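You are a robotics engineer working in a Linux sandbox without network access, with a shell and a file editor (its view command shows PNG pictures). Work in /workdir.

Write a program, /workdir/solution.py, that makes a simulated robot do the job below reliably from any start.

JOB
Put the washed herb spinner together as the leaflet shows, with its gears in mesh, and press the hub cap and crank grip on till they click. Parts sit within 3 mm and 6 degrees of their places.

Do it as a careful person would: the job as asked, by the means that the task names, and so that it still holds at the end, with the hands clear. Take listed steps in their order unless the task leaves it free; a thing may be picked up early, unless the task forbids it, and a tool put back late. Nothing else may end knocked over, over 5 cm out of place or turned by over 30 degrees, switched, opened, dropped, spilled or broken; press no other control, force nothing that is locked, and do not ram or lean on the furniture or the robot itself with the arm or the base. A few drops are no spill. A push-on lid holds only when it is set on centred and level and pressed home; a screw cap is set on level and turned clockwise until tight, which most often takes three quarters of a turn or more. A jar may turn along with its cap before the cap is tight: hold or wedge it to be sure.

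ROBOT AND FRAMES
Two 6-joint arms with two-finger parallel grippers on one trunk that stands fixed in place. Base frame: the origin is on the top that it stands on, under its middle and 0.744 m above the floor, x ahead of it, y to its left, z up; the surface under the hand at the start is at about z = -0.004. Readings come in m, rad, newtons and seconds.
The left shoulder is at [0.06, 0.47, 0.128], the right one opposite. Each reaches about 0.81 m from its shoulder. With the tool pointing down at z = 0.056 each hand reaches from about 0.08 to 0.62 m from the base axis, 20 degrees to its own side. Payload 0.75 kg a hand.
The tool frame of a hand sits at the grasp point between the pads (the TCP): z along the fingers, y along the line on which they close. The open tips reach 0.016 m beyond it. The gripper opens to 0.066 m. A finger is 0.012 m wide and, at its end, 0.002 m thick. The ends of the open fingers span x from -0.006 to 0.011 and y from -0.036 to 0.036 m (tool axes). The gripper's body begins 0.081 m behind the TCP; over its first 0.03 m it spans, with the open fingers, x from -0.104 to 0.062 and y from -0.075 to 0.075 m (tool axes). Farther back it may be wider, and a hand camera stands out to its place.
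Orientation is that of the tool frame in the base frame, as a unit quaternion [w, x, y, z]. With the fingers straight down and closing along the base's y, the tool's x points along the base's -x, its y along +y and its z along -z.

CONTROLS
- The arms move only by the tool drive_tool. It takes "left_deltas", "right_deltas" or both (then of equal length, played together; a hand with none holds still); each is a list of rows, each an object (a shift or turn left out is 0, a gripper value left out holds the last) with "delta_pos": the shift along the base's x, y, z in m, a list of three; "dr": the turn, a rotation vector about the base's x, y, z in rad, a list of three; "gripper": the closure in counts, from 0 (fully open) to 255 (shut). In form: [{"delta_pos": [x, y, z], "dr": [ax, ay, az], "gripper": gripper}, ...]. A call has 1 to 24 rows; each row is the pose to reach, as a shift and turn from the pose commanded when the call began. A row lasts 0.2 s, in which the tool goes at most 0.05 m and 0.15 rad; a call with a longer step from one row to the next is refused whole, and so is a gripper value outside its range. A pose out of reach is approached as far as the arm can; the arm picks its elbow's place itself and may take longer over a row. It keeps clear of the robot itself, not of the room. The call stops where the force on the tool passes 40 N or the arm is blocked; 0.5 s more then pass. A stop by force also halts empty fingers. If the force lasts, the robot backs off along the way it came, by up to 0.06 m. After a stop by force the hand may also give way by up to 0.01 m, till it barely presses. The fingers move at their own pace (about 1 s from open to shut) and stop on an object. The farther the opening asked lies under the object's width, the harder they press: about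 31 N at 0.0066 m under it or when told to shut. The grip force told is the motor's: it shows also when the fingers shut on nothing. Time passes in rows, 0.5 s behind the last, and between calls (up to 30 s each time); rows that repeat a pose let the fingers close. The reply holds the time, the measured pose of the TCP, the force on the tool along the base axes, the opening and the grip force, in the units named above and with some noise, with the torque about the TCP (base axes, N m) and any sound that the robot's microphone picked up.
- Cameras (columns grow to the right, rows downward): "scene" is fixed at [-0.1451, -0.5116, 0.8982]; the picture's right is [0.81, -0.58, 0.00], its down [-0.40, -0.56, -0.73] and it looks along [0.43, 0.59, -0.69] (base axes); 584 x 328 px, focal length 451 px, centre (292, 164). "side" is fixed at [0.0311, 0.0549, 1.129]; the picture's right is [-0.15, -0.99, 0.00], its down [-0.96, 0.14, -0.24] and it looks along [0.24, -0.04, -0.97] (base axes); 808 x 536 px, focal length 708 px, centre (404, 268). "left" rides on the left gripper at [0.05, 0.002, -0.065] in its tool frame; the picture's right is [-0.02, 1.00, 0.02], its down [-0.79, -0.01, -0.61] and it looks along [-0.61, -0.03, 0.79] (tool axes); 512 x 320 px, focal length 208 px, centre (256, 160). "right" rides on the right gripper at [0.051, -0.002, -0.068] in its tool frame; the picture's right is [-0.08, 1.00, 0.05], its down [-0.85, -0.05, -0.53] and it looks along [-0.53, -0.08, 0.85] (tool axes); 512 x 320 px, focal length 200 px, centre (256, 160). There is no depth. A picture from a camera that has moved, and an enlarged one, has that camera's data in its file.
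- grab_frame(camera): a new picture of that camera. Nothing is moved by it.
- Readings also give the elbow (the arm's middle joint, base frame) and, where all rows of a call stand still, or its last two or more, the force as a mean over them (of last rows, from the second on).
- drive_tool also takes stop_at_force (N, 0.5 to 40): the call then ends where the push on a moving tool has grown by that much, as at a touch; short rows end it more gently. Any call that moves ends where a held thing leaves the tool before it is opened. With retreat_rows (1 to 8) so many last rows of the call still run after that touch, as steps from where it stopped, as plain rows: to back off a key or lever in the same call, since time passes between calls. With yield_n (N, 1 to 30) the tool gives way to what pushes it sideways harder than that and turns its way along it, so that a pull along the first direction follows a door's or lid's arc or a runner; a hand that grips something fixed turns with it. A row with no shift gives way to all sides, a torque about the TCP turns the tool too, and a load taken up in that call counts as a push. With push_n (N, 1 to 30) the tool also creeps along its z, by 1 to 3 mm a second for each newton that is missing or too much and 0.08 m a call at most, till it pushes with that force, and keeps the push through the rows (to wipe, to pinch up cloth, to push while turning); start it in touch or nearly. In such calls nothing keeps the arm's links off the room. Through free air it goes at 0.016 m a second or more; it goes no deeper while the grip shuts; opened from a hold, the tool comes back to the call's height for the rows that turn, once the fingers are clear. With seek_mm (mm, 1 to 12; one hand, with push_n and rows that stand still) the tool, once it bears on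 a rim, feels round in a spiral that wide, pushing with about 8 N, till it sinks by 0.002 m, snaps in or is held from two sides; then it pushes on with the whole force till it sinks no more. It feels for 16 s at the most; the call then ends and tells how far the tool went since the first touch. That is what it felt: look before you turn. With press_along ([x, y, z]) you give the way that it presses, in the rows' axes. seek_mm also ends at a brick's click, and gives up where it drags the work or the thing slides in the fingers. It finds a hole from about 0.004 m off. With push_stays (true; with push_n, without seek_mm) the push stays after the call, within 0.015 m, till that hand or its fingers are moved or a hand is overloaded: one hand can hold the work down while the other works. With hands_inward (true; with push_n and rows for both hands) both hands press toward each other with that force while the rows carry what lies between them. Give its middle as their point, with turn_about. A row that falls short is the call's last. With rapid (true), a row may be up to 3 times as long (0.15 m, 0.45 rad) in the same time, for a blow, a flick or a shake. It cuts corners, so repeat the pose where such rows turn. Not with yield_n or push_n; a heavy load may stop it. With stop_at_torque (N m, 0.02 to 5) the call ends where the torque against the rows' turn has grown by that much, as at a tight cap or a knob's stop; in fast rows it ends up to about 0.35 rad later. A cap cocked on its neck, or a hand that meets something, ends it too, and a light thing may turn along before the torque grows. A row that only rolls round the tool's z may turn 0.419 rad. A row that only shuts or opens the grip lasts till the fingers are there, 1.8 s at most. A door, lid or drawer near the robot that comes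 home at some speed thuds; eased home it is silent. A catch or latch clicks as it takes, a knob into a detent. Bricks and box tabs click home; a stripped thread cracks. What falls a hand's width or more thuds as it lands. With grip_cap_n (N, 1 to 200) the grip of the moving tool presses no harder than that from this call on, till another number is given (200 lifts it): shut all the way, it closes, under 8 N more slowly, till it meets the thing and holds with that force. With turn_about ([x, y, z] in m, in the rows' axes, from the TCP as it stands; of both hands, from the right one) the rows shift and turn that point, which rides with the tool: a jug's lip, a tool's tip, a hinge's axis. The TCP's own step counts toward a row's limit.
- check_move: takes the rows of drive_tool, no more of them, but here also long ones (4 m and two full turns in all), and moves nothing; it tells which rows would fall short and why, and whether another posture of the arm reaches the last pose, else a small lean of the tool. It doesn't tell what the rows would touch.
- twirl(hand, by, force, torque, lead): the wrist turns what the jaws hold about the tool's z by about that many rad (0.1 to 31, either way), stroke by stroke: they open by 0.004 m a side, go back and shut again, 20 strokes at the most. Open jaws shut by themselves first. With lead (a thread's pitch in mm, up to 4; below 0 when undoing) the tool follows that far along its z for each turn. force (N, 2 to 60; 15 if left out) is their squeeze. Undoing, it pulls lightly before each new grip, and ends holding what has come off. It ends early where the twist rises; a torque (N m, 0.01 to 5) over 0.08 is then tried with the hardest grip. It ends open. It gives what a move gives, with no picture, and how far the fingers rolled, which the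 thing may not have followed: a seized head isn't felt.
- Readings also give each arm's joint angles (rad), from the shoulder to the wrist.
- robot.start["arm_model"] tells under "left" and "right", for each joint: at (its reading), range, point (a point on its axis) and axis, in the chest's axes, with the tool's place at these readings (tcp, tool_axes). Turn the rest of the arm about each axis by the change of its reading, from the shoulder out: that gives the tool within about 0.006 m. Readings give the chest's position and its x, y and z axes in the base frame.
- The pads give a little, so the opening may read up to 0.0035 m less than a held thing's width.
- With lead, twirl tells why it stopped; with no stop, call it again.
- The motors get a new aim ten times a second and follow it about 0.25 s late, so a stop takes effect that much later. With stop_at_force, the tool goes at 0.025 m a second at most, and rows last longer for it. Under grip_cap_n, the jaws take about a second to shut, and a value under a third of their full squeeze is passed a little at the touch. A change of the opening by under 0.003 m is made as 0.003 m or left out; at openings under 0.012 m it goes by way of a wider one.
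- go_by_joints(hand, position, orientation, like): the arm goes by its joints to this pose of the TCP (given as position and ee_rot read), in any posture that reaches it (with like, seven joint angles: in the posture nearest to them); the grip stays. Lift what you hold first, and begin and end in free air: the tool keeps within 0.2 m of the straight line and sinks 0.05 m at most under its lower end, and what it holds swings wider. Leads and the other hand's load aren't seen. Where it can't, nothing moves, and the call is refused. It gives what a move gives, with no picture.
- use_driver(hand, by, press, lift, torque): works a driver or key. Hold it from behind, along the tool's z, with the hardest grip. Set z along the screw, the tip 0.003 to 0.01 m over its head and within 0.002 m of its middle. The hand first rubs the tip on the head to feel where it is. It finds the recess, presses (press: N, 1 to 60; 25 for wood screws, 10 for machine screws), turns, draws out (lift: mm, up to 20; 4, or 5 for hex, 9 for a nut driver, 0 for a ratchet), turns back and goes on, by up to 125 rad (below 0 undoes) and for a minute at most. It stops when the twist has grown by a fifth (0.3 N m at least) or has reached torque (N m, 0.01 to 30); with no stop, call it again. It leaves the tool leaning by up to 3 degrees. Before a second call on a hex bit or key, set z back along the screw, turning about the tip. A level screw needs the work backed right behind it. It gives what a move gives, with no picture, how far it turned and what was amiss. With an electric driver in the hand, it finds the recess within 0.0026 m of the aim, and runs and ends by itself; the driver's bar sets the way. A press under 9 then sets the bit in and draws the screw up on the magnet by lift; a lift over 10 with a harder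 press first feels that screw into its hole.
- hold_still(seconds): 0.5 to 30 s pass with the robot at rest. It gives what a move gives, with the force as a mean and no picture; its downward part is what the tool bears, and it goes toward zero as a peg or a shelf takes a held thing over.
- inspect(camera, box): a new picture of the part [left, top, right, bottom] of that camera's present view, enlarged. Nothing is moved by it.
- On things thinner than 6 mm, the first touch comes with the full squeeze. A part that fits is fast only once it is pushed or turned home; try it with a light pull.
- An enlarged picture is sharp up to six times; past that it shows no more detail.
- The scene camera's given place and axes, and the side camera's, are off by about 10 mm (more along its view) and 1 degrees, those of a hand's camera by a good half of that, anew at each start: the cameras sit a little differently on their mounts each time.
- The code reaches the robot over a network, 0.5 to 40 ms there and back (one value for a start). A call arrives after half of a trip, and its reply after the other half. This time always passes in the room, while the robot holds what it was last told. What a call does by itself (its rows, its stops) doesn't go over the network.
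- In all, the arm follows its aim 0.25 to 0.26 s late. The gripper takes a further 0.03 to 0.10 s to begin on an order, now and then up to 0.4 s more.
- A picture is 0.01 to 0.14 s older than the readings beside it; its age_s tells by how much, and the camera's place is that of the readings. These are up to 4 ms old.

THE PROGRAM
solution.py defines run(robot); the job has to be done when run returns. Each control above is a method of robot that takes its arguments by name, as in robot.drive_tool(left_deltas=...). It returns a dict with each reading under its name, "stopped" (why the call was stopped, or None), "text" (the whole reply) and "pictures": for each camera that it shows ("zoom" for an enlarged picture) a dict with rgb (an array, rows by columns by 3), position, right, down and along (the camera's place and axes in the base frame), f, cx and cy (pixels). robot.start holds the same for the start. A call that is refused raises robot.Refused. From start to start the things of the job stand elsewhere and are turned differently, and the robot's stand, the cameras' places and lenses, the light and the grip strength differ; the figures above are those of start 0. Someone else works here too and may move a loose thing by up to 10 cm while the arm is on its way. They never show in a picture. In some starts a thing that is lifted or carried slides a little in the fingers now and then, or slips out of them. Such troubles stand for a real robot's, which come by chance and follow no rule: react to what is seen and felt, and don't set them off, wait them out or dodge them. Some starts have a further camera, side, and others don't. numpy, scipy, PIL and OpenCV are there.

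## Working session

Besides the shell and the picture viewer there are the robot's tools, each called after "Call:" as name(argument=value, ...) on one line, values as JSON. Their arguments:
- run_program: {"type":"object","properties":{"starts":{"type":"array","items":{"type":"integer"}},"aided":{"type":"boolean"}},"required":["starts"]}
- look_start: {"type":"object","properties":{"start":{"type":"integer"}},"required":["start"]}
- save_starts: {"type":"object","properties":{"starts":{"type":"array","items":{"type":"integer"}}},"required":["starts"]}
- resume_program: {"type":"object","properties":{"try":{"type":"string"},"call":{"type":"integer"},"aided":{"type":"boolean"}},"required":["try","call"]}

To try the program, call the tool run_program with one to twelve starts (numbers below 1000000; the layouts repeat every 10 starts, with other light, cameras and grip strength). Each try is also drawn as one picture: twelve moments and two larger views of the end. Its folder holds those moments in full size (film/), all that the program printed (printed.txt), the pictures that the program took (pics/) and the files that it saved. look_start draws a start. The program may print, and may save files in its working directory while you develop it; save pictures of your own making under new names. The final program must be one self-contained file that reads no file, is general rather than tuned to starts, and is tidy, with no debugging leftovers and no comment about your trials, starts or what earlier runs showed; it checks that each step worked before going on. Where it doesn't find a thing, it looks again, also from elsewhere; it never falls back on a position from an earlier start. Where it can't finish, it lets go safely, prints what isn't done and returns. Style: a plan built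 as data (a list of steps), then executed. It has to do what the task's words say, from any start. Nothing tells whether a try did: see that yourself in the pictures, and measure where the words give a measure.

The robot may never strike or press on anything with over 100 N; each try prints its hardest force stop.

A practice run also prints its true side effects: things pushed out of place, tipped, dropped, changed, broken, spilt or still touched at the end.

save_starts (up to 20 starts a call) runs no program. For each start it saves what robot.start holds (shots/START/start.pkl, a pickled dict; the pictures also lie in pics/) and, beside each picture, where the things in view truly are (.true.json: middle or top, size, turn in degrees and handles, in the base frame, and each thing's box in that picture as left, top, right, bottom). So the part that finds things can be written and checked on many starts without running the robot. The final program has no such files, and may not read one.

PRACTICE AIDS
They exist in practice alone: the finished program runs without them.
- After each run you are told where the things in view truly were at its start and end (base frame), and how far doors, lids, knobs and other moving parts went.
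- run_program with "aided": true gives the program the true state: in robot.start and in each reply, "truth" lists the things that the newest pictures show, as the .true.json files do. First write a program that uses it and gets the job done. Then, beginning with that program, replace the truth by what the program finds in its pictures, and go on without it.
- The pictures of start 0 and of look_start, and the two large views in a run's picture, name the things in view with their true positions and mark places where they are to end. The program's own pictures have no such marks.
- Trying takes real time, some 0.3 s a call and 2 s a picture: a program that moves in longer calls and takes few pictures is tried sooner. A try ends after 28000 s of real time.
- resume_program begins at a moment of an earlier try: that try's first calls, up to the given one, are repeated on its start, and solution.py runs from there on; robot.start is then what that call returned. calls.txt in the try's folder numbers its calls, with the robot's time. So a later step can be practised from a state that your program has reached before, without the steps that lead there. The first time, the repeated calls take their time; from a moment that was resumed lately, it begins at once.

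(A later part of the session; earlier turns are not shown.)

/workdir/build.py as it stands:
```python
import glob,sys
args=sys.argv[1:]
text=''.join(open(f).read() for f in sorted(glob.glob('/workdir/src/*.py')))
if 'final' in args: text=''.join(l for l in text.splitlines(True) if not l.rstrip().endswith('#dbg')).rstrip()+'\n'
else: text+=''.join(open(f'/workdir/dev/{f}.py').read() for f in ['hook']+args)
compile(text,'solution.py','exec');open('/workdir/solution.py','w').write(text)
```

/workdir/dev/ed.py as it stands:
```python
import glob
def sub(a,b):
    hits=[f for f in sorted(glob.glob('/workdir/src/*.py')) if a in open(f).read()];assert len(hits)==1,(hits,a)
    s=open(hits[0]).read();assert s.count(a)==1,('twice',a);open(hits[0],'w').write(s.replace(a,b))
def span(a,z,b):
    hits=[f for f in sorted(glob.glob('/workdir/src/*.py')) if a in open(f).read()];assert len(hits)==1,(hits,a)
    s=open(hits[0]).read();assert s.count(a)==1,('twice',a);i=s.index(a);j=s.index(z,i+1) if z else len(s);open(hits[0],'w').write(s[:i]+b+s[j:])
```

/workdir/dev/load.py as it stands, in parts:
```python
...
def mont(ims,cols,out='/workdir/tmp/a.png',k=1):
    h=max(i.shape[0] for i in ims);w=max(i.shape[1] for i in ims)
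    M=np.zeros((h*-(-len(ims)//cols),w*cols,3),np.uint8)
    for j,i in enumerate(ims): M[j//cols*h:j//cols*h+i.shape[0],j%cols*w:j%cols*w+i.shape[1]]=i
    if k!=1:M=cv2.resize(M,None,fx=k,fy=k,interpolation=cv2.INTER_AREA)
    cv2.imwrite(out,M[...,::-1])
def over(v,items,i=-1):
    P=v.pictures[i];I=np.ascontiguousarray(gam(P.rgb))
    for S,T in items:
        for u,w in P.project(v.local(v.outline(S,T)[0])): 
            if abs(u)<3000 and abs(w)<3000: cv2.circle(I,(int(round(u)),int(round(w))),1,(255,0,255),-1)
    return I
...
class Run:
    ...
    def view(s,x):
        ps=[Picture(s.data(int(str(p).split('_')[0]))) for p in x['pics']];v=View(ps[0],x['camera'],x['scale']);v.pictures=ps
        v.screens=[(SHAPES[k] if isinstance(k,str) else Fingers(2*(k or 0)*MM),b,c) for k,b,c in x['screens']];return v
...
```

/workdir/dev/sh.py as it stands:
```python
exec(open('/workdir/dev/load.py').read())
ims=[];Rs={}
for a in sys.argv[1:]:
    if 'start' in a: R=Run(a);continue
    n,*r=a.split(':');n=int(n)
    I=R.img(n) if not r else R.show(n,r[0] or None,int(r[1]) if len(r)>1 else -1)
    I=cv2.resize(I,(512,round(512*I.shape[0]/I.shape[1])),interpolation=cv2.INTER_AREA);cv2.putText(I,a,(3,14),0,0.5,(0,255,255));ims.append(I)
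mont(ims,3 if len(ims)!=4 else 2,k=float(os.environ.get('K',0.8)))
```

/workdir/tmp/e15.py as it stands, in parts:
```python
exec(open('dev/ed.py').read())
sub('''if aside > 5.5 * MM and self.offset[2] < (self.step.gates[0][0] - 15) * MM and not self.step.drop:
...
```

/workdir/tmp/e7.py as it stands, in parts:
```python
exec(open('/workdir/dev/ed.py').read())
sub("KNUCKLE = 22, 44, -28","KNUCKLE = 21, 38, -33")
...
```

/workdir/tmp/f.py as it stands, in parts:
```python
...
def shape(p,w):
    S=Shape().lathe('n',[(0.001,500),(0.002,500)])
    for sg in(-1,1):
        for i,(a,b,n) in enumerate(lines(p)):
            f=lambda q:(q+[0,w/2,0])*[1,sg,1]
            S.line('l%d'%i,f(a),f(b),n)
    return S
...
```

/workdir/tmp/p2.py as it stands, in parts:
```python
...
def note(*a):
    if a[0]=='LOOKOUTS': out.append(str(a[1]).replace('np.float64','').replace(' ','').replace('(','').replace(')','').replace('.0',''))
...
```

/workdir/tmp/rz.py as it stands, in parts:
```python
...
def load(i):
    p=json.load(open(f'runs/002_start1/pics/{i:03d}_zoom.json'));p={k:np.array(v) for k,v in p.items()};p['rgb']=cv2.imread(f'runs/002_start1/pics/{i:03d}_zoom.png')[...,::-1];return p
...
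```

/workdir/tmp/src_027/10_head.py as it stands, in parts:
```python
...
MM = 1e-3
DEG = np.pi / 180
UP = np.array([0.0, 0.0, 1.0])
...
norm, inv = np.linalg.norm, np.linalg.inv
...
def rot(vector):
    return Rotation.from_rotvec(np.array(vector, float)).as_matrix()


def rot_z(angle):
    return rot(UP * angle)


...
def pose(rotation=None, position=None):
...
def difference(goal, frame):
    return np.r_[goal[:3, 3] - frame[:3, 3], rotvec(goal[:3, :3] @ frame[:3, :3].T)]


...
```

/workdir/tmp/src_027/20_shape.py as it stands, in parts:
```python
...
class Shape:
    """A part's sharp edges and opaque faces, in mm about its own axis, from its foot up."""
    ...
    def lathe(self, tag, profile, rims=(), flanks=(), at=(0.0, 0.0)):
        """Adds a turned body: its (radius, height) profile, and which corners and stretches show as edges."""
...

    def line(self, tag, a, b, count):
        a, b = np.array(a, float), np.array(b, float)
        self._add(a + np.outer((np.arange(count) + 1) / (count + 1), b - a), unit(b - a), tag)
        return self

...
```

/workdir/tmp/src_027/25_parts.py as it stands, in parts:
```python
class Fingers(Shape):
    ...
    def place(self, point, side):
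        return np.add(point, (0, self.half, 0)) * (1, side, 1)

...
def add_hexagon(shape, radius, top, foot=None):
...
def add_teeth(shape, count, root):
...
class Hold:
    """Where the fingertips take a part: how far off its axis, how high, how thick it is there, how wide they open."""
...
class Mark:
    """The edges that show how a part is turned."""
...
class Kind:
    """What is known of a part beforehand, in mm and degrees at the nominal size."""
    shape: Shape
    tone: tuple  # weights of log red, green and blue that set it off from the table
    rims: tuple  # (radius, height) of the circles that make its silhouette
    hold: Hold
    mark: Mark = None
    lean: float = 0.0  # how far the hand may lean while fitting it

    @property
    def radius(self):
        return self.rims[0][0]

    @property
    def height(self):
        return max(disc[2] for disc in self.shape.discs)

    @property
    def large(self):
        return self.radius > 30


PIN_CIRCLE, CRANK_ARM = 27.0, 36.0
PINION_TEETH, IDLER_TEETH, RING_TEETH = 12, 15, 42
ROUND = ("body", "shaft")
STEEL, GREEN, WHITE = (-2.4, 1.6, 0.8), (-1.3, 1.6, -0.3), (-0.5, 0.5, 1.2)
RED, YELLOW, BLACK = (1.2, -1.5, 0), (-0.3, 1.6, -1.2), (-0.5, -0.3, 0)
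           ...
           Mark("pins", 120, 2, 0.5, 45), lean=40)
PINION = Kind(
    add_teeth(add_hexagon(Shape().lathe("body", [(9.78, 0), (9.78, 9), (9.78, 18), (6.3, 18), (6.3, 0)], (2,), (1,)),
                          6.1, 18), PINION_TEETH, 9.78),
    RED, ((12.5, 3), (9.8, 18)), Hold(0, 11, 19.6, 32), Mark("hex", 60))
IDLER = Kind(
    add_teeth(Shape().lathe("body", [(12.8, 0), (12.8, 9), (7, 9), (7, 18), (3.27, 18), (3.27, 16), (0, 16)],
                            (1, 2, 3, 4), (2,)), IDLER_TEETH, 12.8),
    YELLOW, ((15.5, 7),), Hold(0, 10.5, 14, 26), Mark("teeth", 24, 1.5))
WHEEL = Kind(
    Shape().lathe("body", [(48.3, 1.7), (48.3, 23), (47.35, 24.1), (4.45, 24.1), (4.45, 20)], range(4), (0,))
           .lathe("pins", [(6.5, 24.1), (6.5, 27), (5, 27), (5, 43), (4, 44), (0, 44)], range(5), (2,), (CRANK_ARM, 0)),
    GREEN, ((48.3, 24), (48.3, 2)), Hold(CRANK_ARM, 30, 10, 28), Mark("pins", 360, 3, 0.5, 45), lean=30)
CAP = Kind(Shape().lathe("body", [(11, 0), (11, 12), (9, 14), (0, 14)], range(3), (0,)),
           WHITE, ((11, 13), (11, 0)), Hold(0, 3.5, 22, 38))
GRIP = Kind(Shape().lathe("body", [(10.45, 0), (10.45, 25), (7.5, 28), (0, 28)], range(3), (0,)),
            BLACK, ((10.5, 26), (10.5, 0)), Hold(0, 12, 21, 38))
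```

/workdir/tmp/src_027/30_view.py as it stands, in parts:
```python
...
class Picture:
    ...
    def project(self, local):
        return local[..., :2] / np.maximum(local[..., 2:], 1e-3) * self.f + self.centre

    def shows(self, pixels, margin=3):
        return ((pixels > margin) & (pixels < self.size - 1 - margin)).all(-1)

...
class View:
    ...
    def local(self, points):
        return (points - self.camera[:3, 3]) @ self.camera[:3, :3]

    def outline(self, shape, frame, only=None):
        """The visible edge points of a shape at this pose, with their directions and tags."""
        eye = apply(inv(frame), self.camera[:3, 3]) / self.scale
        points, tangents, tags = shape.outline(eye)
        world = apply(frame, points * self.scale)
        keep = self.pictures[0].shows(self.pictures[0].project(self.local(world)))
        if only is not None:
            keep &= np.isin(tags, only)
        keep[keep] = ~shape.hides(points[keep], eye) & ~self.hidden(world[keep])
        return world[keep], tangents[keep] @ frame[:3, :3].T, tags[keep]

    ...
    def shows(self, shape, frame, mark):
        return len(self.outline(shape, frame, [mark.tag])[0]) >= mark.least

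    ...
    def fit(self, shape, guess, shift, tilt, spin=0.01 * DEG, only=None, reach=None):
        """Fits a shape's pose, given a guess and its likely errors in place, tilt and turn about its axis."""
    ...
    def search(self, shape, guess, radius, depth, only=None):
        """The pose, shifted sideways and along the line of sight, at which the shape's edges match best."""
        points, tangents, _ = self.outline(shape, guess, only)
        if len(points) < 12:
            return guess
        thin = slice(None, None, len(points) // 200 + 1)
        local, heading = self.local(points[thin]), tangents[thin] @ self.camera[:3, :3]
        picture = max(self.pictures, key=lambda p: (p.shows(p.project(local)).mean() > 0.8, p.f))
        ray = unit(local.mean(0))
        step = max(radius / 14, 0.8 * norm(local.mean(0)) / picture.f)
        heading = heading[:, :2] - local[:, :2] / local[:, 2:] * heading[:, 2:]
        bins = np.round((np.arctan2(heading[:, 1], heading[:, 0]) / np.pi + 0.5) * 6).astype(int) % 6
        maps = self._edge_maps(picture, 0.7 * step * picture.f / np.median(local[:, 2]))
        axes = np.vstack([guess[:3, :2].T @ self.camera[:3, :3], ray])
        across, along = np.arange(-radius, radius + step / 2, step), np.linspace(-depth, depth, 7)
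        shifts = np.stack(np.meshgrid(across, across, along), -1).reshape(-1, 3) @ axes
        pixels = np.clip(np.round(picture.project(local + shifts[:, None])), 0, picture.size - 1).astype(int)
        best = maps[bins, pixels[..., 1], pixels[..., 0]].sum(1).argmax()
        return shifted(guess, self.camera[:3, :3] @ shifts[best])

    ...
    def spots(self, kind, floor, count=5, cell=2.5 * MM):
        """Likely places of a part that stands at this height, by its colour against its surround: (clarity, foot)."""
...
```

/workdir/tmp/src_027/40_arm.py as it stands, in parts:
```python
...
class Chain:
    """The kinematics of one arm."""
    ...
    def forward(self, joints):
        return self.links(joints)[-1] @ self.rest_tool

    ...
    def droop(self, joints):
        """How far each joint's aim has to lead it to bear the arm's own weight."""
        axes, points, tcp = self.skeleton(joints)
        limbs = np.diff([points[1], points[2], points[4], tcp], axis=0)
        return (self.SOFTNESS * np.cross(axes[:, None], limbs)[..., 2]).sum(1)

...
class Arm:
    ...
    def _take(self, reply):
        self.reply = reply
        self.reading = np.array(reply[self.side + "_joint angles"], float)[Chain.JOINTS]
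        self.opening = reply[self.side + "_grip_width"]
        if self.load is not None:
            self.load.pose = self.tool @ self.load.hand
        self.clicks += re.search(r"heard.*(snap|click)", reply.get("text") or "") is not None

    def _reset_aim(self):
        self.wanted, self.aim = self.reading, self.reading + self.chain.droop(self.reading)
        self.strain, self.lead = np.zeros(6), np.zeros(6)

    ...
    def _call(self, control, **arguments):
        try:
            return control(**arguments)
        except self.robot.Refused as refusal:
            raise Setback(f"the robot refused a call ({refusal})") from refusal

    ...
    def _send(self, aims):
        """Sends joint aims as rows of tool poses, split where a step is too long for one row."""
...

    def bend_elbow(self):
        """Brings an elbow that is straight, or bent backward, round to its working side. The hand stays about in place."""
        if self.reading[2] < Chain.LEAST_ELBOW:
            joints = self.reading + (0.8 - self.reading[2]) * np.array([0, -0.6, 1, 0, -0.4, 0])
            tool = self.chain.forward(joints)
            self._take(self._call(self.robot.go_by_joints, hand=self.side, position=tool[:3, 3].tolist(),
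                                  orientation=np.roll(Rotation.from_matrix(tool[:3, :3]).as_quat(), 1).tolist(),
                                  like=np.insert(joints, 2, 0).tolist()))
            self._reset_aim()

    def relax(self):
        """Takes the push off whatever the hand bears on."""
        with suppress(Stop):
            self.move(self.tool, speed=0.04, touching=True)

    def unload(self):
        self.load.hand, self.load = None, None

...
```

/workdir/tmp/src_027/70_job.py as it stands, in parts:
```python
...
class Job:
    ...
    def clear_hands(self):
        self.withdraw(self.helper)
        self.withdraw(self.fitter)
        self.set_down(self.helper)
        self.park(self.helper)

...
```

```bash
cd /workdir && cat > dev/elbow.py <<'E'
def _jr(self):
    a=self.helper;r=a.robot
    note(a.reading,a.chain.limits,r.start['arm_model']['right']['range'],r.start['right_position'])
    for e,w in ((0.8,0),(1.0,0),(1.2,0),(1.2,-0.2),(1.6,-0.5)):
        if a.reading[2]>0.4: break
        joints = a.reading + (e - a.reading[2]) * np.array([0, -0.6, 1, 0, -0.4, 0]);joints[0]+=w
        tool = a.chain.forward(joints);d=difference(tool,a.tool)
        note('target',tool[:3,3]/MM,r.check_move(right_deltas=[{'delta_pos':d[:3].tolist(),'dr':d[3:].tolist()}])['text'][:300])
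        a._take(r.go_by_joints(hand=a.side, position=tool[:3, 3].tolist(),orientation=np.roll(Rotation.from_matrix(tool[:3, :3]).as_quat(), 1).tolist(),like=np.insert(joints, 2, 0).tolist()))
        note(a.reading,a.reply['t'],a.reply['stopped'],[l for l in a.reply['text'].split('\n') if not l.startswith(('left','chest','right'))])
Job.run=_jr
E
python build.py elbow
```

```text
(no output)
```

Call:
run_program(starts=[81], aided=true)

```text
start 81: the program ran to its end; ended at 6 s after 10 calls; force stops 0; side effects: none; picture: runs/029_start81/film.png
truly, at the start (base frame, m): spinner bowl middle [0.424, 0.183, 0.036], turned -88.0 degrees; spinner basket middle [0.486, 0.329, 0.026], turned -93.0 degrees; drive plate middle [0.259, 0.361, 0.023], turned -89.0 degrees; spinner lid middle [0.442, -0.026, 0.009], turned -67.0 degrees; pinion gear middle [0.239, 0.217, 0.005], turned -39.0 degrees; idler gear middle [0.301, 0.171, 0.005], turned -76.0 degrees; idler gear middle [0.378, -0.138, 0.005], turned -70.0 degrees; idler gear middle [0.328, -0.107, 0.005], turned -89.0 degrees; crank wheel middle [0.292, 0.002, 0.017], turned -125.0 degrees; hub cap middle [0.2, 0.08, 0.003], turned 124.0 degrees; crank grip middle [0.421, 0.446, 0.009], turned 71.0 degrees; filter housing middle [0.347, -0.214, 0.059], turned 82.0 degrees; filter housing middle [0.22, -0.261, 0.059], turned 47.0 degrees; filter housing middle [0.476, -0.217, 0.059], turned 61.0 degrees; orange lolly stick middle [0.308, 0.632, 0.044], turned -87.0 degrees; purple lolly stick middle [0.233, 0.628, 0.044], turned -87.0 degrees
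truly, at the end (base frame, m): spinner bowl middle [0.424, 0.183, 0.036], turned -88.0 degrees; spinner basket middle [0.486, 0.329, 0.026], turned -93.0 degrees; drive plate middle [0.259, 0.361, 0.023], turned -89.0 degrees; spinner lid middle [0.442, -0.026, 0.009], turned -67.0 degrees; pinion gear middle [0.239, 0.217, 0.005], turned -39.0 degrees; idler gear middle [0.301, 0.171, 0.005], turned -76.0 degrees; idler gear middle [0.378, -0.138, 0.005], turned -70.0 degrees; idler gear middle [0.328, -0.107, 0.005], turned -89.0 degrees; crank wheel middle [0.292, 0.002, 0.017], turned -125.0 degrees; hub cap middle [0.2, 0.08, 0.003], turned 124.0 degrees; crank grip middle [0.421, 0.446, 0.009], turned 71.0 degrees; filter housing middle [0.476, -0.217, 0.059], turned 61.0 degrees; sediment cartridge middle [0.494, -0.339, 0.042], turned -140.0 degrees; filter housing middle [0.347, -0.214, 0.059], turned 82.0 degrees; resin cartridge middle [0.375, -0.335, 0.042], turned -136.0 degrees; carbon cartridge middle [0.285, -0.332, 0.042], turned -43.0 degrees
```

```bash
cd /workdir && cut -c1-400 runs/029_start81/log.txt
```

```text
0 [1.13 0.89 0.19 0.   2.1  1.11] [[-3.05  3.05]
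 [-1.82  1.22]
 [ 0.4   3.11]
 [-3.05  3.05]
 [-1.83  2.2 ]
 [-3.05  3.05]] [[-3.05433, 3.05433], [-1.81514, 1.22173], [0.0, 0.0], [0.03491, 3.10669], [-3.05433, 3.05433], [-1.8326, 2.19911], [-3.05433, 3.05433]] [0.2871, 0.0061, 0.2137]
1 target [268.49 -31.59 231.84] every row is in reach
2 [1.13 0.94 0.03 0.   2.21 1.11] 1.5 None ['t: 1.5']
3 target [251.74 -66.72 252.4 ] every row is in reach
4 [1.13 0.94 0.03 0.   2.21 1.11] 2.5 None ['t: 2.5']
5 target [239.61 -92.15 246.1 ] every row is in reach
6 [1.13 0.94 0.03 0.   2.21 1.11] 3.5 None ['t: 3.5']
7 target [ 311.08 -135.34  246.1 ] every row is in reach
8 [0.93 0.91 0.04 0.01 2.21 1.11] 4.5 None ['t: 4.5']
9 target [ 375.75 -324.52  231.07] every row is in reach
10 [0.45 0.89 0.04 0.01 2.21 1.12] 5.8 None ['t: 5.8']
```

```bash
cd /workdir && python - <<'E'
exec(open('dev/ed.py').read())
span('''    def bend_elbow(self):''','''    def relax(self):''','''    def bend_elbow(self):
        """Brings an elbow that is straight, or bent backward, round to its working side. The hand stays about in place."""
        for _ in range(3):
            if self.reading[2] > Chain.LEAST_ELBOW:
                return
            joints = self.reading + (0.8 - self.reading[2]) * np.array([0, -0.6, 1, 0, -0.4, 0])
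            tool = self.chain.forward(joints)
            self._take(self._call(self.robot.go_by_joints, hand=self.side, position=tool[:3, 3].tolist(),
                                  orientation=np.roll(Rotation.from_matrix(tool[:3, :3]).as_quat(), 1).tolist(),
                                  like=np.insert(joints, 2, 0).tolist()))
            note("ELBOW", self.reading)  #dbg
            self.aim = joints
            with suppress(Stop):
                self._send([self.reading + self.chain.droop(self.reading)])
            self._reset_aim()

''')
E
cat > dev/elbow.py <<'E'
def _jr(self):
    self.clear_hands();note(self.helper.reading)
Job.run=_jr
E
python build.py elbow; python - <<'E'
import pickle,glob
for f in sorted(glob.glob('/workdir/shots/*/start.pkl')):
    s=pickle.load(open(f,'rb'))
    for h in ('left','right'):
        q=s[h+'_joint angles']
        if q[3]<0.5: print(f.split('/')[-2],h,q[3],end='; ')
E
```

```text
1001 right 0.457; 1010 right 0.182; 1014 right 0.45; 1017 right 0.415; 12 right 0.489; 2 right 0.279; 4 right 0.276; 9 right 0.452; 
```

Call:
run_program(starts=[81], aided=true)

```text
start 81: the program ran to its end; ended at 14 s after 11 calls; force stops 0; side effects: none; picture: runs/030_start81/film.png
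truly, at the start (base frame, m): spinner bowl middle [0.424, 0.183, 0.036], turned -88.0 degrees; spinner basket middle [0.486, 0.329, 0.026], turned -93.0 degrees; drive plate middle [0.259, 0.361, 0.023], turned -89.0 degrees; spinner lid middle [0.442, -0.026, 0.009], turned -67.0 degrees; pinion gear middle [0.239, 0.217, 0.005], turned -39.0 degrees; idler gear middle [0.301, 0.171, 0.005], turned -76.0 degrees; idler gear middle [0.378, -0.138, 0.005], turned -70.0 degrees; idler gear middle [0.328, -0.107, 0.005], turned -89.0 degrees; crank wheel middle [0.292, 0.002, 0.017], turned -125.0 degrees; hub cap middle [0.2, 0.08, 0.003], turned 124.0 degrees; crank grip middle [0.421, 0.446, 0.009], turned 71.0 degrees; filter housing middle [0.347, -0.214, 0.059], turned 82.0 degrees; filter housing middle [0.22, -0.261, 0.059], turned 47.0 degrees; filter housing middle [0.476, -0.217, 0.059], turned 61.0 degrees; orange lolly stick middle [0.308, 0.632, 0.044], turned -87.0 degrees; purple lolly stick middle [0.233, 0.628, 0.044], turned -87.0 degrees
truly, at the end (base frame, m): spinner bowl middle [0.424, 0.183, 0.036], turned -88.0 degrees; spinner basket middle [0.486, 0.329, 0.026], turned -93.0 degrees; drive plate middle [0.259, 0.361, 0.023], turned -89.0 degrees; spinner lid middle [0.442, -0.026, 0.009], turned -67.0 degrees; pinion gear middle [0.239, 0.217, 0.005], turned -39.0 degrees; idler gear middle [0.301, 0.171, 0.005], turned -76.0 degrees; idler gear middle [0.378, -0.138, 0.005], turned -70.0 degrees; idler gear middle [0.328, -0.107, 0.005], turned -89.0 degrees; crank wheel middle [0.292, 0.002, 0.017], turned -125.0 degrees; hub cap middle [0.2, 0.08, 0.003], turned 124.0 degrees; crank grip middle [0.421, 0.446, 0.009], turned 71.0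 degrees; seal ring middle [0.233, -0.462, 0.011], turned -109.0 degrees; carbon cartridge middle [0.285, -0.332, 0.042], turned -43.0 degrees; seal ring middle [0.204, -0.547, 0.011], turned -109.0 degrees; resin cartridge middle [0.375, -0.335, 0.042], turned -136.0 degrees; seal rest middle [0.204, -0.547, 0.002], turned -109.0 degrees
```

```bash
cd /workdir && cut -c1-300 runs/030_start81/log.txt
```

```text
1 ELBOW [1.13 0.94 0.02 0.   2.21 1.11]
3 ELBOW [1.12 0.5  0.81 0.01 1.89 1.11]
5    move right [0. 0. 0. 0. 0. 0.] miss [ 0.17  0.36 -0.02  0.1  -0.05 -0.  ] W [1. 1. 1. 1. 1. 1.]
8    move left [0. 0. 0. 0. 0. 0.] miss [-0.39  0.1   0.01  0.03  0.11  0.  ] W [1. 1. 1. 1. 1. 1.]
11    move right [  16.44 -427.71   23.4     2.53   -1.61   -0.76] miss [-1.71  1.14  1.19 -0.1  -0.77 -0.17] W [1. 1. 1. 1. 1. 1.]
11 [ 0.01 -0.46  1.88 -0.    1.71  0.01]
```

```bash
cd /workdir && cp -r src tmp/src_pre_topple && python - <<'E'
exec(open('dev/ed.py').read())
span('''PINION = Kind(''',None,'''PINION = Kind(
    add_teeth(add_hexagon(Shape().lathe("body", [(9.78, 0), (9.78, 9), (9.78, 18), (6.3, 18), (6.3, 0), (9.78, 0)],
                                        (2,), (1,)), 6.1, 18), PINION_TEETH, 9.78),
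    RED, ((12.5, 3), (9.8, 18)), Hold(0, 11, 19.6, 32), Mark("hex", 60), rests=(100, 180))
IDLER = Kind(
    add_teeth(Shape().lathe("body", [(0, 1), (3.27, 1), (4.2, 0), (12.8, 0), (12.8, 9), (7, 9), (7, 18), (3.27, 18),
                                     (3.27, 16), (0, 16)], (2, 4, 5, 6, 7), (5,))
                     .lathe("body", [(12.4, 0)], (0,)), IDLER_TEETH, 12.8),
    YELLOW, ((15.5, 7),), Hold(0, 10.5, 14, 26), Mark("teeth", 24, 1.5), rests=(90, 138, 180))
CAP = Kind(
    Shape().lathe("body", [(0, 1.5), (4.2, 1.5), (5.6, 0), (11, 0), (11, 12), (9, 14), (0, 14)], range(1, 6), (3,)),
    WHITE, ((11, 13), (11, 0)), Hold(0, 3.5, 22, 38), rests=(90, 180))
GRIP = Kind(
    Shape().lathe("body", [(0, 1.5), (5.1, 1.5), (6.5, 0), (10.45, 0), (10.45, 25), (7.5, 28), (0, 28)],
                  range(2, 6), (3, 4)),
    BLACK, ((10.5, 26), (10.5, 0)), Hold(0, 12, 21, 38), rests=(90, 180))
WHEEL = Kind(
    Shape().lathe("body", [(48.3, 1.7), (48.3, 23), (47.35, 24.1), (4.45, 24.1), (4.45, 20)], range(4), (0,))
           .lathe("pins", [(6.5, 24.1), (6.5, 27), (5, 27), (5, 43), (4, 44), (0, 44)], range(5), (2,), (CRANK_ARM, 0)),
    GREEN, ((48.3, 24), (48.3, 2)), Hold(CRANK_ARM, 30, 10, 28), Mark("pins", 360, 3, 0.5, 45), lean=30)


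''')
sub('''    lean: float = 0.0  # how far the hand may lean while fitting it
''','''    lean: float = 0.0  # how far the hand may lean while fitting it
    rests: tuple = ()  # the tilts at which it may come to lie after a fall
''')
sub('''    @property
    def large(self):
        return self.radius > 30
''','''    @property
    def large(self):
        return self.radius > 30

    def sole(self, axis):
        """How far the part reaches below the middle of its foot, when its axis points this way."""
        return max(radius * norm(axis[:2]) - height * axis[2] for _, _, height, radius in self.shape.discs)
''')
E
cat > tmp/top.py <<'E'
exec(open('/workdir/dev/load.py').read())
def lying(view,kind,place,unit):
    out=[]
    for rest in (0,*kind.rests):
        for heading in np.arange(0,360 if rest%180 else 1,30):
            axes=rot_z(heading*DEG)@rot((0,rest*DEG,0));ax=axes[:,2]
            g=pose(axes,place+(UP*kind.sole(ax)-ax*(1,1,0)*kind.height/2)*unit)
            st=view.search(kind.shape,g,8*MM,2*MM,ROUND)
            f=view.fit(kind.shape,st,3*MM,(8 if rest%180 else 1.5)*DEG,only=ROUND,reach=3*MM)
            out.append((f.score,rest,heading,f))
    return sorted(out,key=lambda o:-o[0])
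ims=[]
for s,n,k,dx in [(71,354,'cap',0),(71,357,'cap',0),(71,360,'grip',0),(71,363,'grip',0),(73,280,'idler',0),(73,283,'idler',0),(73,298,'grip',0),(73,301,'grip',0),(75,348,'idler',0),(75,348,'grip',0),(72,333,'grip',0),(73,292,'cap',0),(73,286,'idler',0),(73,268,'pinion',0)]:
    r=Run(f'025_start{s}');x=[x for x in r.views if x['tag']=='fell' and x['n']==n][0];v=r.view(x);kind=NK[k];c=x['items'][0][1][:3,3]
    sp=v.spots(kind,c[2]);sp.sort(key=lambda p:norm(p[1]-c))
    if not sp: print(s,n,k,'no spot');continue
    t=time.time();o=lying(v,kind,sp[0][1],v.scale);best=o[0][3]
    other=[q for q in o if q[3].pose[:3,2]@best.pose[:3,2]<0.85][0]
    print(s,n,k,'spot %.2f off %.0f'%(sp[0][0],norm(sp[0][1]-c)/MM),'best %.2f %d %d n%d tilt %.0f'%(*o[0][:3],best.count,np.arccos(best.pose[2,2])/DEG),'| next %.2f %d %d'%other[:3],'| upright %.2f'%[q for q in o if q[1]==0][0][0],'%.1fs'%(time.time()-t))
    ims.append(over(v,[(kind.shape,best.pose)])[:,96:416])
mont(ims,7,k=0.6)
E
python - <<'E'
exec(open('/workdir/dev/ed.py').read())
sub('''        axes = np.vstack([guess[:3, :2].T @ self.camera[:3, :3], ray])''','''        axes = np.vstack([self.camera[:2, :3], ray])''')
E
python tmp/top.py
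```

```text
71 354 cap spot 1.03 off 4 best 0.61 180 0 n149 tilt 179 | next 0.47 0 0 | upright 0.47 1.1s
71 357 cap spot 1.05 off 3 best 0.65 180 0 n146 tilt 180 | next 0.52 0 0 | upright 0.52 1.3s
71 360 grip spot 1.00 off 3 best 0.65 90 90 n156 tilt 90 | next 0.39 90 0 | upright 0.19 1.3s
71 363 grip spot 0.93 off 5 best 0.62 90 90 n148 tilt 90 | next 0.36 90 270 | upright 0.14 1.4s
73 280 idler spot 1.20 off 5 best 0.57 138 240 n106 tilt 141 | next 0.51 138 0 | upright 0.17 2.0s
73 283 idler spot 1.22 off 5 best 0.52 138 240 n106 tilt 137 | next 0.43 138 30 | upright 0.22 2.1s
73 298 grip spot 0.72 off 12 best 0.37 0 0 n157 tilt 0 | next 0.36 90 180 | upright 0.37 1.1s
73 301 grip spot 1.11 off 7 best 0.56 180 0 n155 tilt 180 | next 0.49 0 0 | upright 0.49 1.2s
75 348 idler spot 0.88 off 56 best 0.60 0 0 n176 tilt 1 | next 0.47 90 270 | upright 0.60 1.2s
75 348 grip spot 1.01 off 20 best 0.64 90 30 n151 tilt 90 | next 0.32 90 210 | upright 0.13 1.1s
72 333 grip spot 0.99 off 45 best 0.70 90 60 n157 tilt 90 | next 0.48 90 240 | upright 0.23 0.7s
73 292 cap spot 1.21 off 8 best 0.69 0 0 n157 tilt 0 | next 0.49 180 0 | upright 0.69 1.1s
73 286 idler spot 1.08 off 7 best 0.74 0 0 n181 tilt 1 | next 0.51 138 270 | upright 0.74 2.1s
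73 268 pinion spot 1.19 off 7 best 0.77 0 0 n74 tilt 0 | next 0.60 100 270 | upright 0.77 0.7s
```

View /workdir/tmp/a.png

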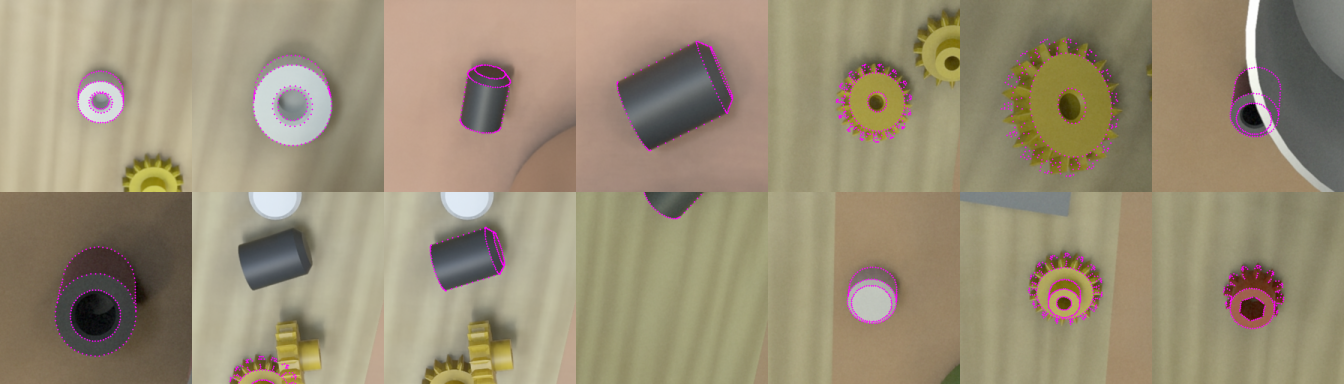

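```bash
cd /workdir && python - <<'E'
exec(open('dev/ed.py').read())
span('''PINION = Kind(''',None,'''PINION = Kind(
    add_teeth(add_hexagon(Shape().lathe("body", [(9.78, 0), (9.78, 9), (9.78, 18), (6.3, 18), (6.3, 0)], (2,), (1,))
                                 .foot(9.78), 6.1, 18), PINION_TEETH, 9.78),
    RED, ((12.5, 3), (9.8, 18)), Hold(0, 11, 19.6, 32), Mark("hex", 60), rests=(100, 180))
IDLER = Kind(
    add_teeth(Shape().lathe("body", [(12.8, 0), (12.8, 9), (7, 9), (7, 18), (3.27, 18), (3.27, 16), (0, 16)],
                            (1, 2, 3, 4), (2,)).foot(4.2, 12.8), IDLER_TEETH, 12.8),
    YELLOW, ((15.5, 7),), Hold(0, 10.5, 14, 26), Mark("teeth", 24, 1.5), rests=(90, 138, 180))
WHEEL = Kind(
    Shape().lathe("body", [(48.3, 1.7), (48.3, 23), (47.35, 24.1), (4.45, 24.1), (4.45, 20)], range(4), (0,))
           .lathe("pins", [(6.5, 24.1), (6.5, 27), (5, 27), (5, 43), (4, 44), (0, 44)], range(5), (2,), (CRANK_ARM, 0)),
    GREEN, ((48.3, 24), (48.3, 2)), Hold(CRANK_ARM, 30, 10, 28), Mark("pins", 360, 3, 0.5, 45), lean=30)
CAP = Kind(Shape().lathe("body", [(11, 0), (11, 12), (9, 14), (0, 14)], range(3), (0,)).foot(4.2, 5.6),
           WHITE, ((11, 13), (11, 0)), Hold(0, 3.5, 22, 38), rests=(90, 180))
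GRIP = Kind(Shape().lathe("body", [(10.45, 0), (10.45, 25), (7.5, 28), (0, 28)], range(3), (0,)).foot(6.5),
            BLACK, ((10.5, 26), (10.5, 0)), Hold(0, 12, 21, 38), rests=(90, 180))


''')
sub('''    def line(self, tag, a, b, count):''','''    def foot(self, *radii):
        """Adds circles on the underside, which show only once the part has toppled."""
        return self.lathe("foot", [(radius, 0) for radius in (0, *radii, self.discs[0][3])], range(1, len(radii) + 1))

    def line(self, tag, a, b, count):''')
sub('''ROUND = ("body", "shaft")''','''ROUND = ("body", "shaft", "foot")''')
sub('''        keep = self.pictures[0].shows(self.pictures[0].project(self.local(world)))
''','''        keep = self.pictures[0].shows(self.pictures[0].project(self.local(world))) & ((tags != "foot") | (eye[2] < 0))
''')
E
python tmp/top.py | cut -c1-110; cat > tmp/top2.py <<'E'
exec(open('/workdir/tmp/top.py').read().split('ims=[]')[0])
res=[]
for d in sorted(glob.glob('/workdir/runs/02[67]_*')):
    R=Run(os.path.basename(d));L=[l for l in open(d+'/log.txt') if ' spot ' in l];xs=[x for x in R.views if x['tag']=='spot']
    for l,x in zip(L,xs):
        k=x['items'][0][0];w=l.split()
        if NK[k].large: continue
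        sc,off=float(w[4]),int(w[7])
        if off<15 and sc>0.62: continue
        v=R.view(x);o=[q for q in lying(v,NK[k],x['items'][0][1][:3,3],v.scale) if q[1] and q[3].count>40]
        if o: res.append((round(o[0][0],2),k,o[0][1],o[0][3].count,sc,off,os.path.basename(d)[1:],x['n']))
print(len(res))
for r in sorted(res,reverse=True)[:22]: print(r)
E
timeout 550 python tmp/top2.py
```

```text
71 354 cap spot 1.03 off 4 best 0.55 180 0 n149 tilt 179 | next 0.47 0 0 | upright 0.47 1.1s
71 357 cap spot 1.05 off 3 best 0.62 180 0 n146 tilt 179 | next 0.52 0 0 | upright 0.52 1.2s
71 360 grip spot 1.00 off 3 best 0.68 90 90 n138 tilt 90 | next 0.29 90 0 | upright 0.19 1.1s
71 363 grip spot 0.93 off 5 best 0.60 90 90 n130 tilt 90 | next 0.42 90 270 | upright 0.14 1.2s
73 280 idler spot 1.20 off 5 best 0.60 138 240 n106 tilt 139 | next 0.49 138 330 | upright 0.17 2.1s
73 283 idler spot 1.22 off 5 best 0.56 138 270 n106 tilt 138 | next 0.44 138 30 | upright 0.22 2.2s
73 298 grip spot 0.72 off 12 best 0.37 0 0 n157 tilt 0 | next 0.35 90 30 | upright 0.37 1.1s
73 301 grip spot 1.11 off 7 best 0.56 180 0 n155 tilt 180 | next 0.49 0 0 | upright 0.49 1.2s
75 348 idler spot 0.88 off 56 best 0.60 0 0 n176 tilt 1 | next 0.47 90 60 | upright 0.60 1.2s
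75 348 grip spot 1.01 off 20 best 0.65 90 30 n133 tilt 90 | next 0.43 90 180 | upright 0.13 1.1s
72 333 grip spot 0.99 off 45 best 0.67 90 60 n139 tilt 90 | next 0.45 90 150 | upright 0.23 0.7s
73 292 cap spot 1.21 off 8 best 0.69 0 0 n157 tilt 0 | next 0.49 180 0 | upright 0.69 1.2s
73 286 idler spot 1.08 off 7 best 0.74 0 0 n181 tilt 1 | next 0.35 138 240 | upright 0.74 2.1s
73 268 pinion spot 1.19 off 7 best 0.77 0 0 n74 tilt 0 | next 0.67 180 0 | upright 0.77 0.8s
```

```bash
cd /workdir && sed -i 's/\.foot(4.2, 5.6),/.foot(5.6),/' src/25_parts.py && python - <<'E'
import glob,collections
c=collections.Counter();hi=[]
for d in sorted(glob.glob('/workdir/runs/02[3467]_*')):
    for l in open(d+'/log.txt'):
        if ' spot ' in l:
            w=l.split();k=w[2];sc,off=float(w[4]),int(w[7]);c[k,off<15]+=1
            if k in('cap','grip','idler','pinion') and ((off>=15 and sc>0.33) or (off<15 and sc<0.56)): hi.append((k,w[3],sc,w[5],off,d[-10:],w[0]))
print(c)
for h in sorted(hi): print(*h)
E
sed -i "s#runs/02\[67\]_\*')):#runs/02[67]_*'))[::2]:#; s/if off<15 and sc>0.62: continue/if off<15 and sc>0.62 or float(w[3])<0.7: continue/" tmp/top2.py; timeout 400 python tmp/top2.py
```

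```text
Counter({('pinion', False): 443, ('grip', False): 375, ('cap', False): 293, ('lid', False): 211, ('plate', False): 166, ('idler', False): 120, ('idler', True): 114, ('basket', False): 97, ('wheel', False): 57, ('lid', True): 56, ('plate', True): 54, ('basket', True): 48, ('wheel', True): 42, ('grip', True): 41, ('pinion', True): 39, ('bowl', True): 38, ('cap', True): 35, ('bowl', False): 16})
cap 1.14 0.66 158 17 26_start78 77
cap 1.19 0.67 158 15 27_start88 78
cap 1.21 0.7 157 16 23_start68 89
grip 0.83 0.34 148 445 23_start64 68
grip 1.01 0.16 157 3 23_start62 1116
grip 1.01 0.16 157 4 23_start62 1037
grip 1.01 0.17 158 9 23_start62 960
grip 1.03 0.17 157 10 23_start62 1010
grip 1.05 0.66 146 17 23_start68 92
grip 1.06 0.16 151 11 23_start62 932
grip 1.06 0.17 157 9 23_start62 1087
grip 1.06 0.69 148 16 27_start88 81
grip 1.07 0.67 147 18 26_start78 79
pinion 0.46 0.37 74 322 24_start70 89
pinion 0.47 0.48 36 406 27_start90 62
pinion 0.48 0.45 74 524 24_start70 80
pinion 0.48 0.45 74 525 23_start70 82
pinion 0.48 0.46 74 523 26_start70 104
pinion 0.49 0.42 74 523 26_start70 91
pinion 0.5 0.42 74 457 27_start90 83
pinion 0.51 0.35 74 595 24_start74 87
pinion 0.51 0.4 74 591 23_start64 85
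pinion 0.51 0.41 74 590 24_start64 86
pinion 0.51 0.43 74 430 27_start91 81
pinion 0.51 0.47 74 522 26_start80 93
pinion 0.58 0.39 74 318 27_start90 109
pinion 0.58 0.43 74 609 24_start74 85
pinion 0.59 0.38 74 284 23_start69 32
pinion 0.59 0.44 47 400 26_start80 102
pinion 0.59 0.52 50 262 24_start73 29
pinion 0.6 0.35 74 303 27_start91 29
pinion 0.62 0.4 26 130 24_start70 39
pinion 0.65 0.43 74 604 24_start74 65
pinion 0.66 0.35 74 199 27_start86 92
pinion 0.68 0.41 74 254 26_start83 56
pinion 0.69 0.38 74 255 26_start79 35
pinion 0.69 0.45 74 253 27_start93 68
pinion 0.69 0.46 74 299 27_start81 55
pinion 0.7 0.36 74 267 23_start70 38
pinion 0.71 0.45 74 142 26_start77 32
pinion 0.71 0.47 74 617 26_start85 100
pinion 0.72 0.4 74 599 23_start64 63
pinion 0.74 0.34 74 341 26_start82 62
pinion 0.74 0.36 74 339 27_start82 64
pinion 0.74 0.4 74 339 27_start92 81
pinion 0.74 0.43 74 605 23_start64 82
pinion 0.75 0.47 74 212 24_start75 37
pinion 0.76 0.44 74 608 24_start64 83
pinion 0.76 0.47 74 265 26_start79 74
pinion 0.77 0.35 74 338 23_start62 70
pinion 0.79 0.34 74 196 24_start76 75
pinion 0.79 0.43 74 218 24_start75 30
pinion 0.8 0.37 74 337 24_start72 70
pinion 0.8 0.45 74 618 23_start65 106
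pinion 0.81 0.42 74 143 27_start87 27
pinion 0.81 0.46 74 397 23_start70 105
pinion 0.82 0.46 74 250 27_start89 76
pinion 0.82 0.46 74 606 26_start84 77
pinion 0.84 0.47 74 400 24_start70 27
pinion 0.84 0.47 74 401 23_start70 27
pinion 0.85 0.46 74 400 26_start70 51
pinion 0.86 0.41 74 337 23_start68 86
pinion 0.86 0.47 74 400 27_start90 106
pinion 0.87 0.41 74 336 26_start78 73
pinion 0.87 0.46 74 399 26_start80 26
pinion 0.88 0.45 74 401 27_start90 28
pinion 0.89 0.44 74 143 23_start67 29
pinion 0.89 0.45 74 268 23_start69 63
pinion 0.89 0.45 74 335 27_start88 73
pinion 0.91 0.37 74 253 23_start63 50
pinion 0.96 0.44 74 256 24_start73 52
205
(0.76, 'pinion', 100, 74, 0.22, 142, '27_start90', 44)
(0.73, 'pinion', 100, 74, 0.23, 427, '27_start88', 39)
(0.72, 'pinion', 100, 74, 0.22, 121, '27_start90', 43)
(0.72, 'pinion', 100, 74, 0.09, 457, '26_start78', 43)
(0.71, 'pinion', 100, 74, 0.16, 422, '26_start78', 46)
(0.68, 'pinion', 100, 74, 0.17, 429, '27_start88', 37)
(0.68, 'pinion', 100, 46, 0.2, 110, '26_start84', 46)
(0.67, 'pinion', 100, 74, 0.2, 179, '27_start90', 42)
(0.65, 'pinion', 100, 74, 0.07, 429, '26_start78', 44)
(0.65, 'pinion', 100, 46, 0.13, 233, '26_start84', 43)
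(0.64, 'pinion', 100, 46, 0.16, 464, '27_start88', 38)
(0.62, 'pinion', 100, 46, 0.12, 392, '27_start92', 42)
(0.62, 'grip', 90, 185, 0.12, 511, '26_start70', 68)
(0.61, 'pinion', 100, 102, 0.3, 578, '27_start92', 82)
(0.6, 'grip', 90, 185, 0.05, 726, '26_start78', 55)
(0.6, 'cap', 180, 126, 0.67, 15, '27_start88', 78)
(0.58, 'pinion', 100, 46, 0.08, 181, '26_start84', 44)
(0.57, 'pinion', 100, 46, 0.09, 148, '26_start84', 45)
(0.57, 'grip', 90, 185, 0.15, 681, '26_start84', 50)
(0.57, 'cap', 180, 126, 0.66, 17, '26_start78', 77)
(0.55, 'pinion', 100, 46, 0.16, 384, '27_start92', 45)
(0.55, 'pinion', 100, 46, 0.08, 437, '26_start78', 45)
```

```bash
cd /workdir && sed -i "s#runs/02\[67\]_\*'))\[::2\]:#runs/02[3467]_*')):#; s/if off<15 and sc>0.62 or float(w\[3\])<0.7: continue/if off<20 and sc>0.62 or float(w[3])<0.87: continue/; s/res.append((round(o\[0\]\[0\],2),k,/res.append((round(o[0][0],2),k,w[3],/" tmp/top2.py; timeout 500 python tmp/top2.py | head -18; python - <<'E'
import glob,collections,numpy as np
c=collections.defaultdict(list)
for d in sorted(glob.glob('/workdir/runs/02[1-7]_*')):
    for l in open(d+'/log.txt'):
        if ' spot ' in l:
            w=l.split()
            if int(w[7])<20 and float(w[4])>0.3: c[w[2]].append((float(w[3]),float(w[4])))
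for k,v in c.items(): v=np.array(v);print(k,len(v),np.percentile(v[:,0],[0,5,50]).round(2),np.percentile(v[:,1],[0,5,50]).round(2))
E
```

```text
376
(0.75, 'pinion', '0.89', 100, 74, 0.21, 118, '24_start64', 48)
(0.73, 'pinion', '0.93', 100, 74, 0.12, 106, '26_start85', 49)
(0.73, 'pinion', '0.87', 100, 74, 0.23, 427, '27_start88', 39)
(0.72, 'pinion', '0.97', 100, 74, 0.19, 517, '26_start79', 40)
(0.72, 'pinion', '0.89', 100, 74, 0.09, 457, '26_start78', 43)
(0.72, 'pinion', '0.88', 100, 74, 0.21, 516, '23_start69', 37)
(0.71, 'pinion', '0.94', 100, 74, 0.15, 238, '24_start74', 43)
(0.71, 'pinion', '0.9', 100, 74, 0.13, 137, '23_start65', 60)
(0.71, 'pinion', '0.87', 100, 74, 0.16, 422, '26_start78', 46)
(0.71, 'pinion', '0.87', 100, 74, 0.13, 171, '26_start85', 52)
(0.7, 'pinion', '0.94', 100, 74, 0.21, 518, '27_start89', 42)
(0.69, 'pinion', '0.96', 100, 74, 0.23, 503, '23_start67', 46)
(0.69, 'pinion', '0.91', 100, 74, 0.11, 156, '23_start65', 59)
(0.69, 'pinion', '0.89', 100, 46, 0.18, 96, '24_start75', 58)
(0.68, 'pinion', '0.94', 100, 74, 0.12, 204, '23_start65', 57)
(0.68, 'pinion', '0.93', 100, 46, 0.2, 110, '26_start84', 46)
(0.68, 'pinion', '0.89', 100, 74, 0.17, 429, '27_start88', 37)
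bowl 64 [0.5  0.54 0.88] [0.61 0.66 0.72]
idler 174 [0.58 0.73 1.19] [0.64 0.7  0.78]
plate 65 [0.44 0.47 1.03] [0.52 0.57 0.65]
basket 69 [0.42 0.44 0.82] [0.59 0.67 0.75]
lid 79 [0.45 0.6  0.9 ] [0.52 0.59 0.68]
wheel 65 [0.62 0.67 1.13] [0.44 0.46 0.66]
pinion 60 [0.63 0.72 1.16] [0.31 0.7  0.77]
cap 58 [0.7  0.79 1.16] [0.57 0.63 0.69]
grip 58 [0.7  0.89 1.08] [0.62 0.66 0.75]
```

```bash
cd /workdir; K=0.6 python dev/sh.py 024_start64 48:pinion 026_start85 49:pinion 026_start79 40:pinion 024_start73 29:pinion 024_start70 27:pinion 026_start85 100:pinion
```

```text
(no output)
```

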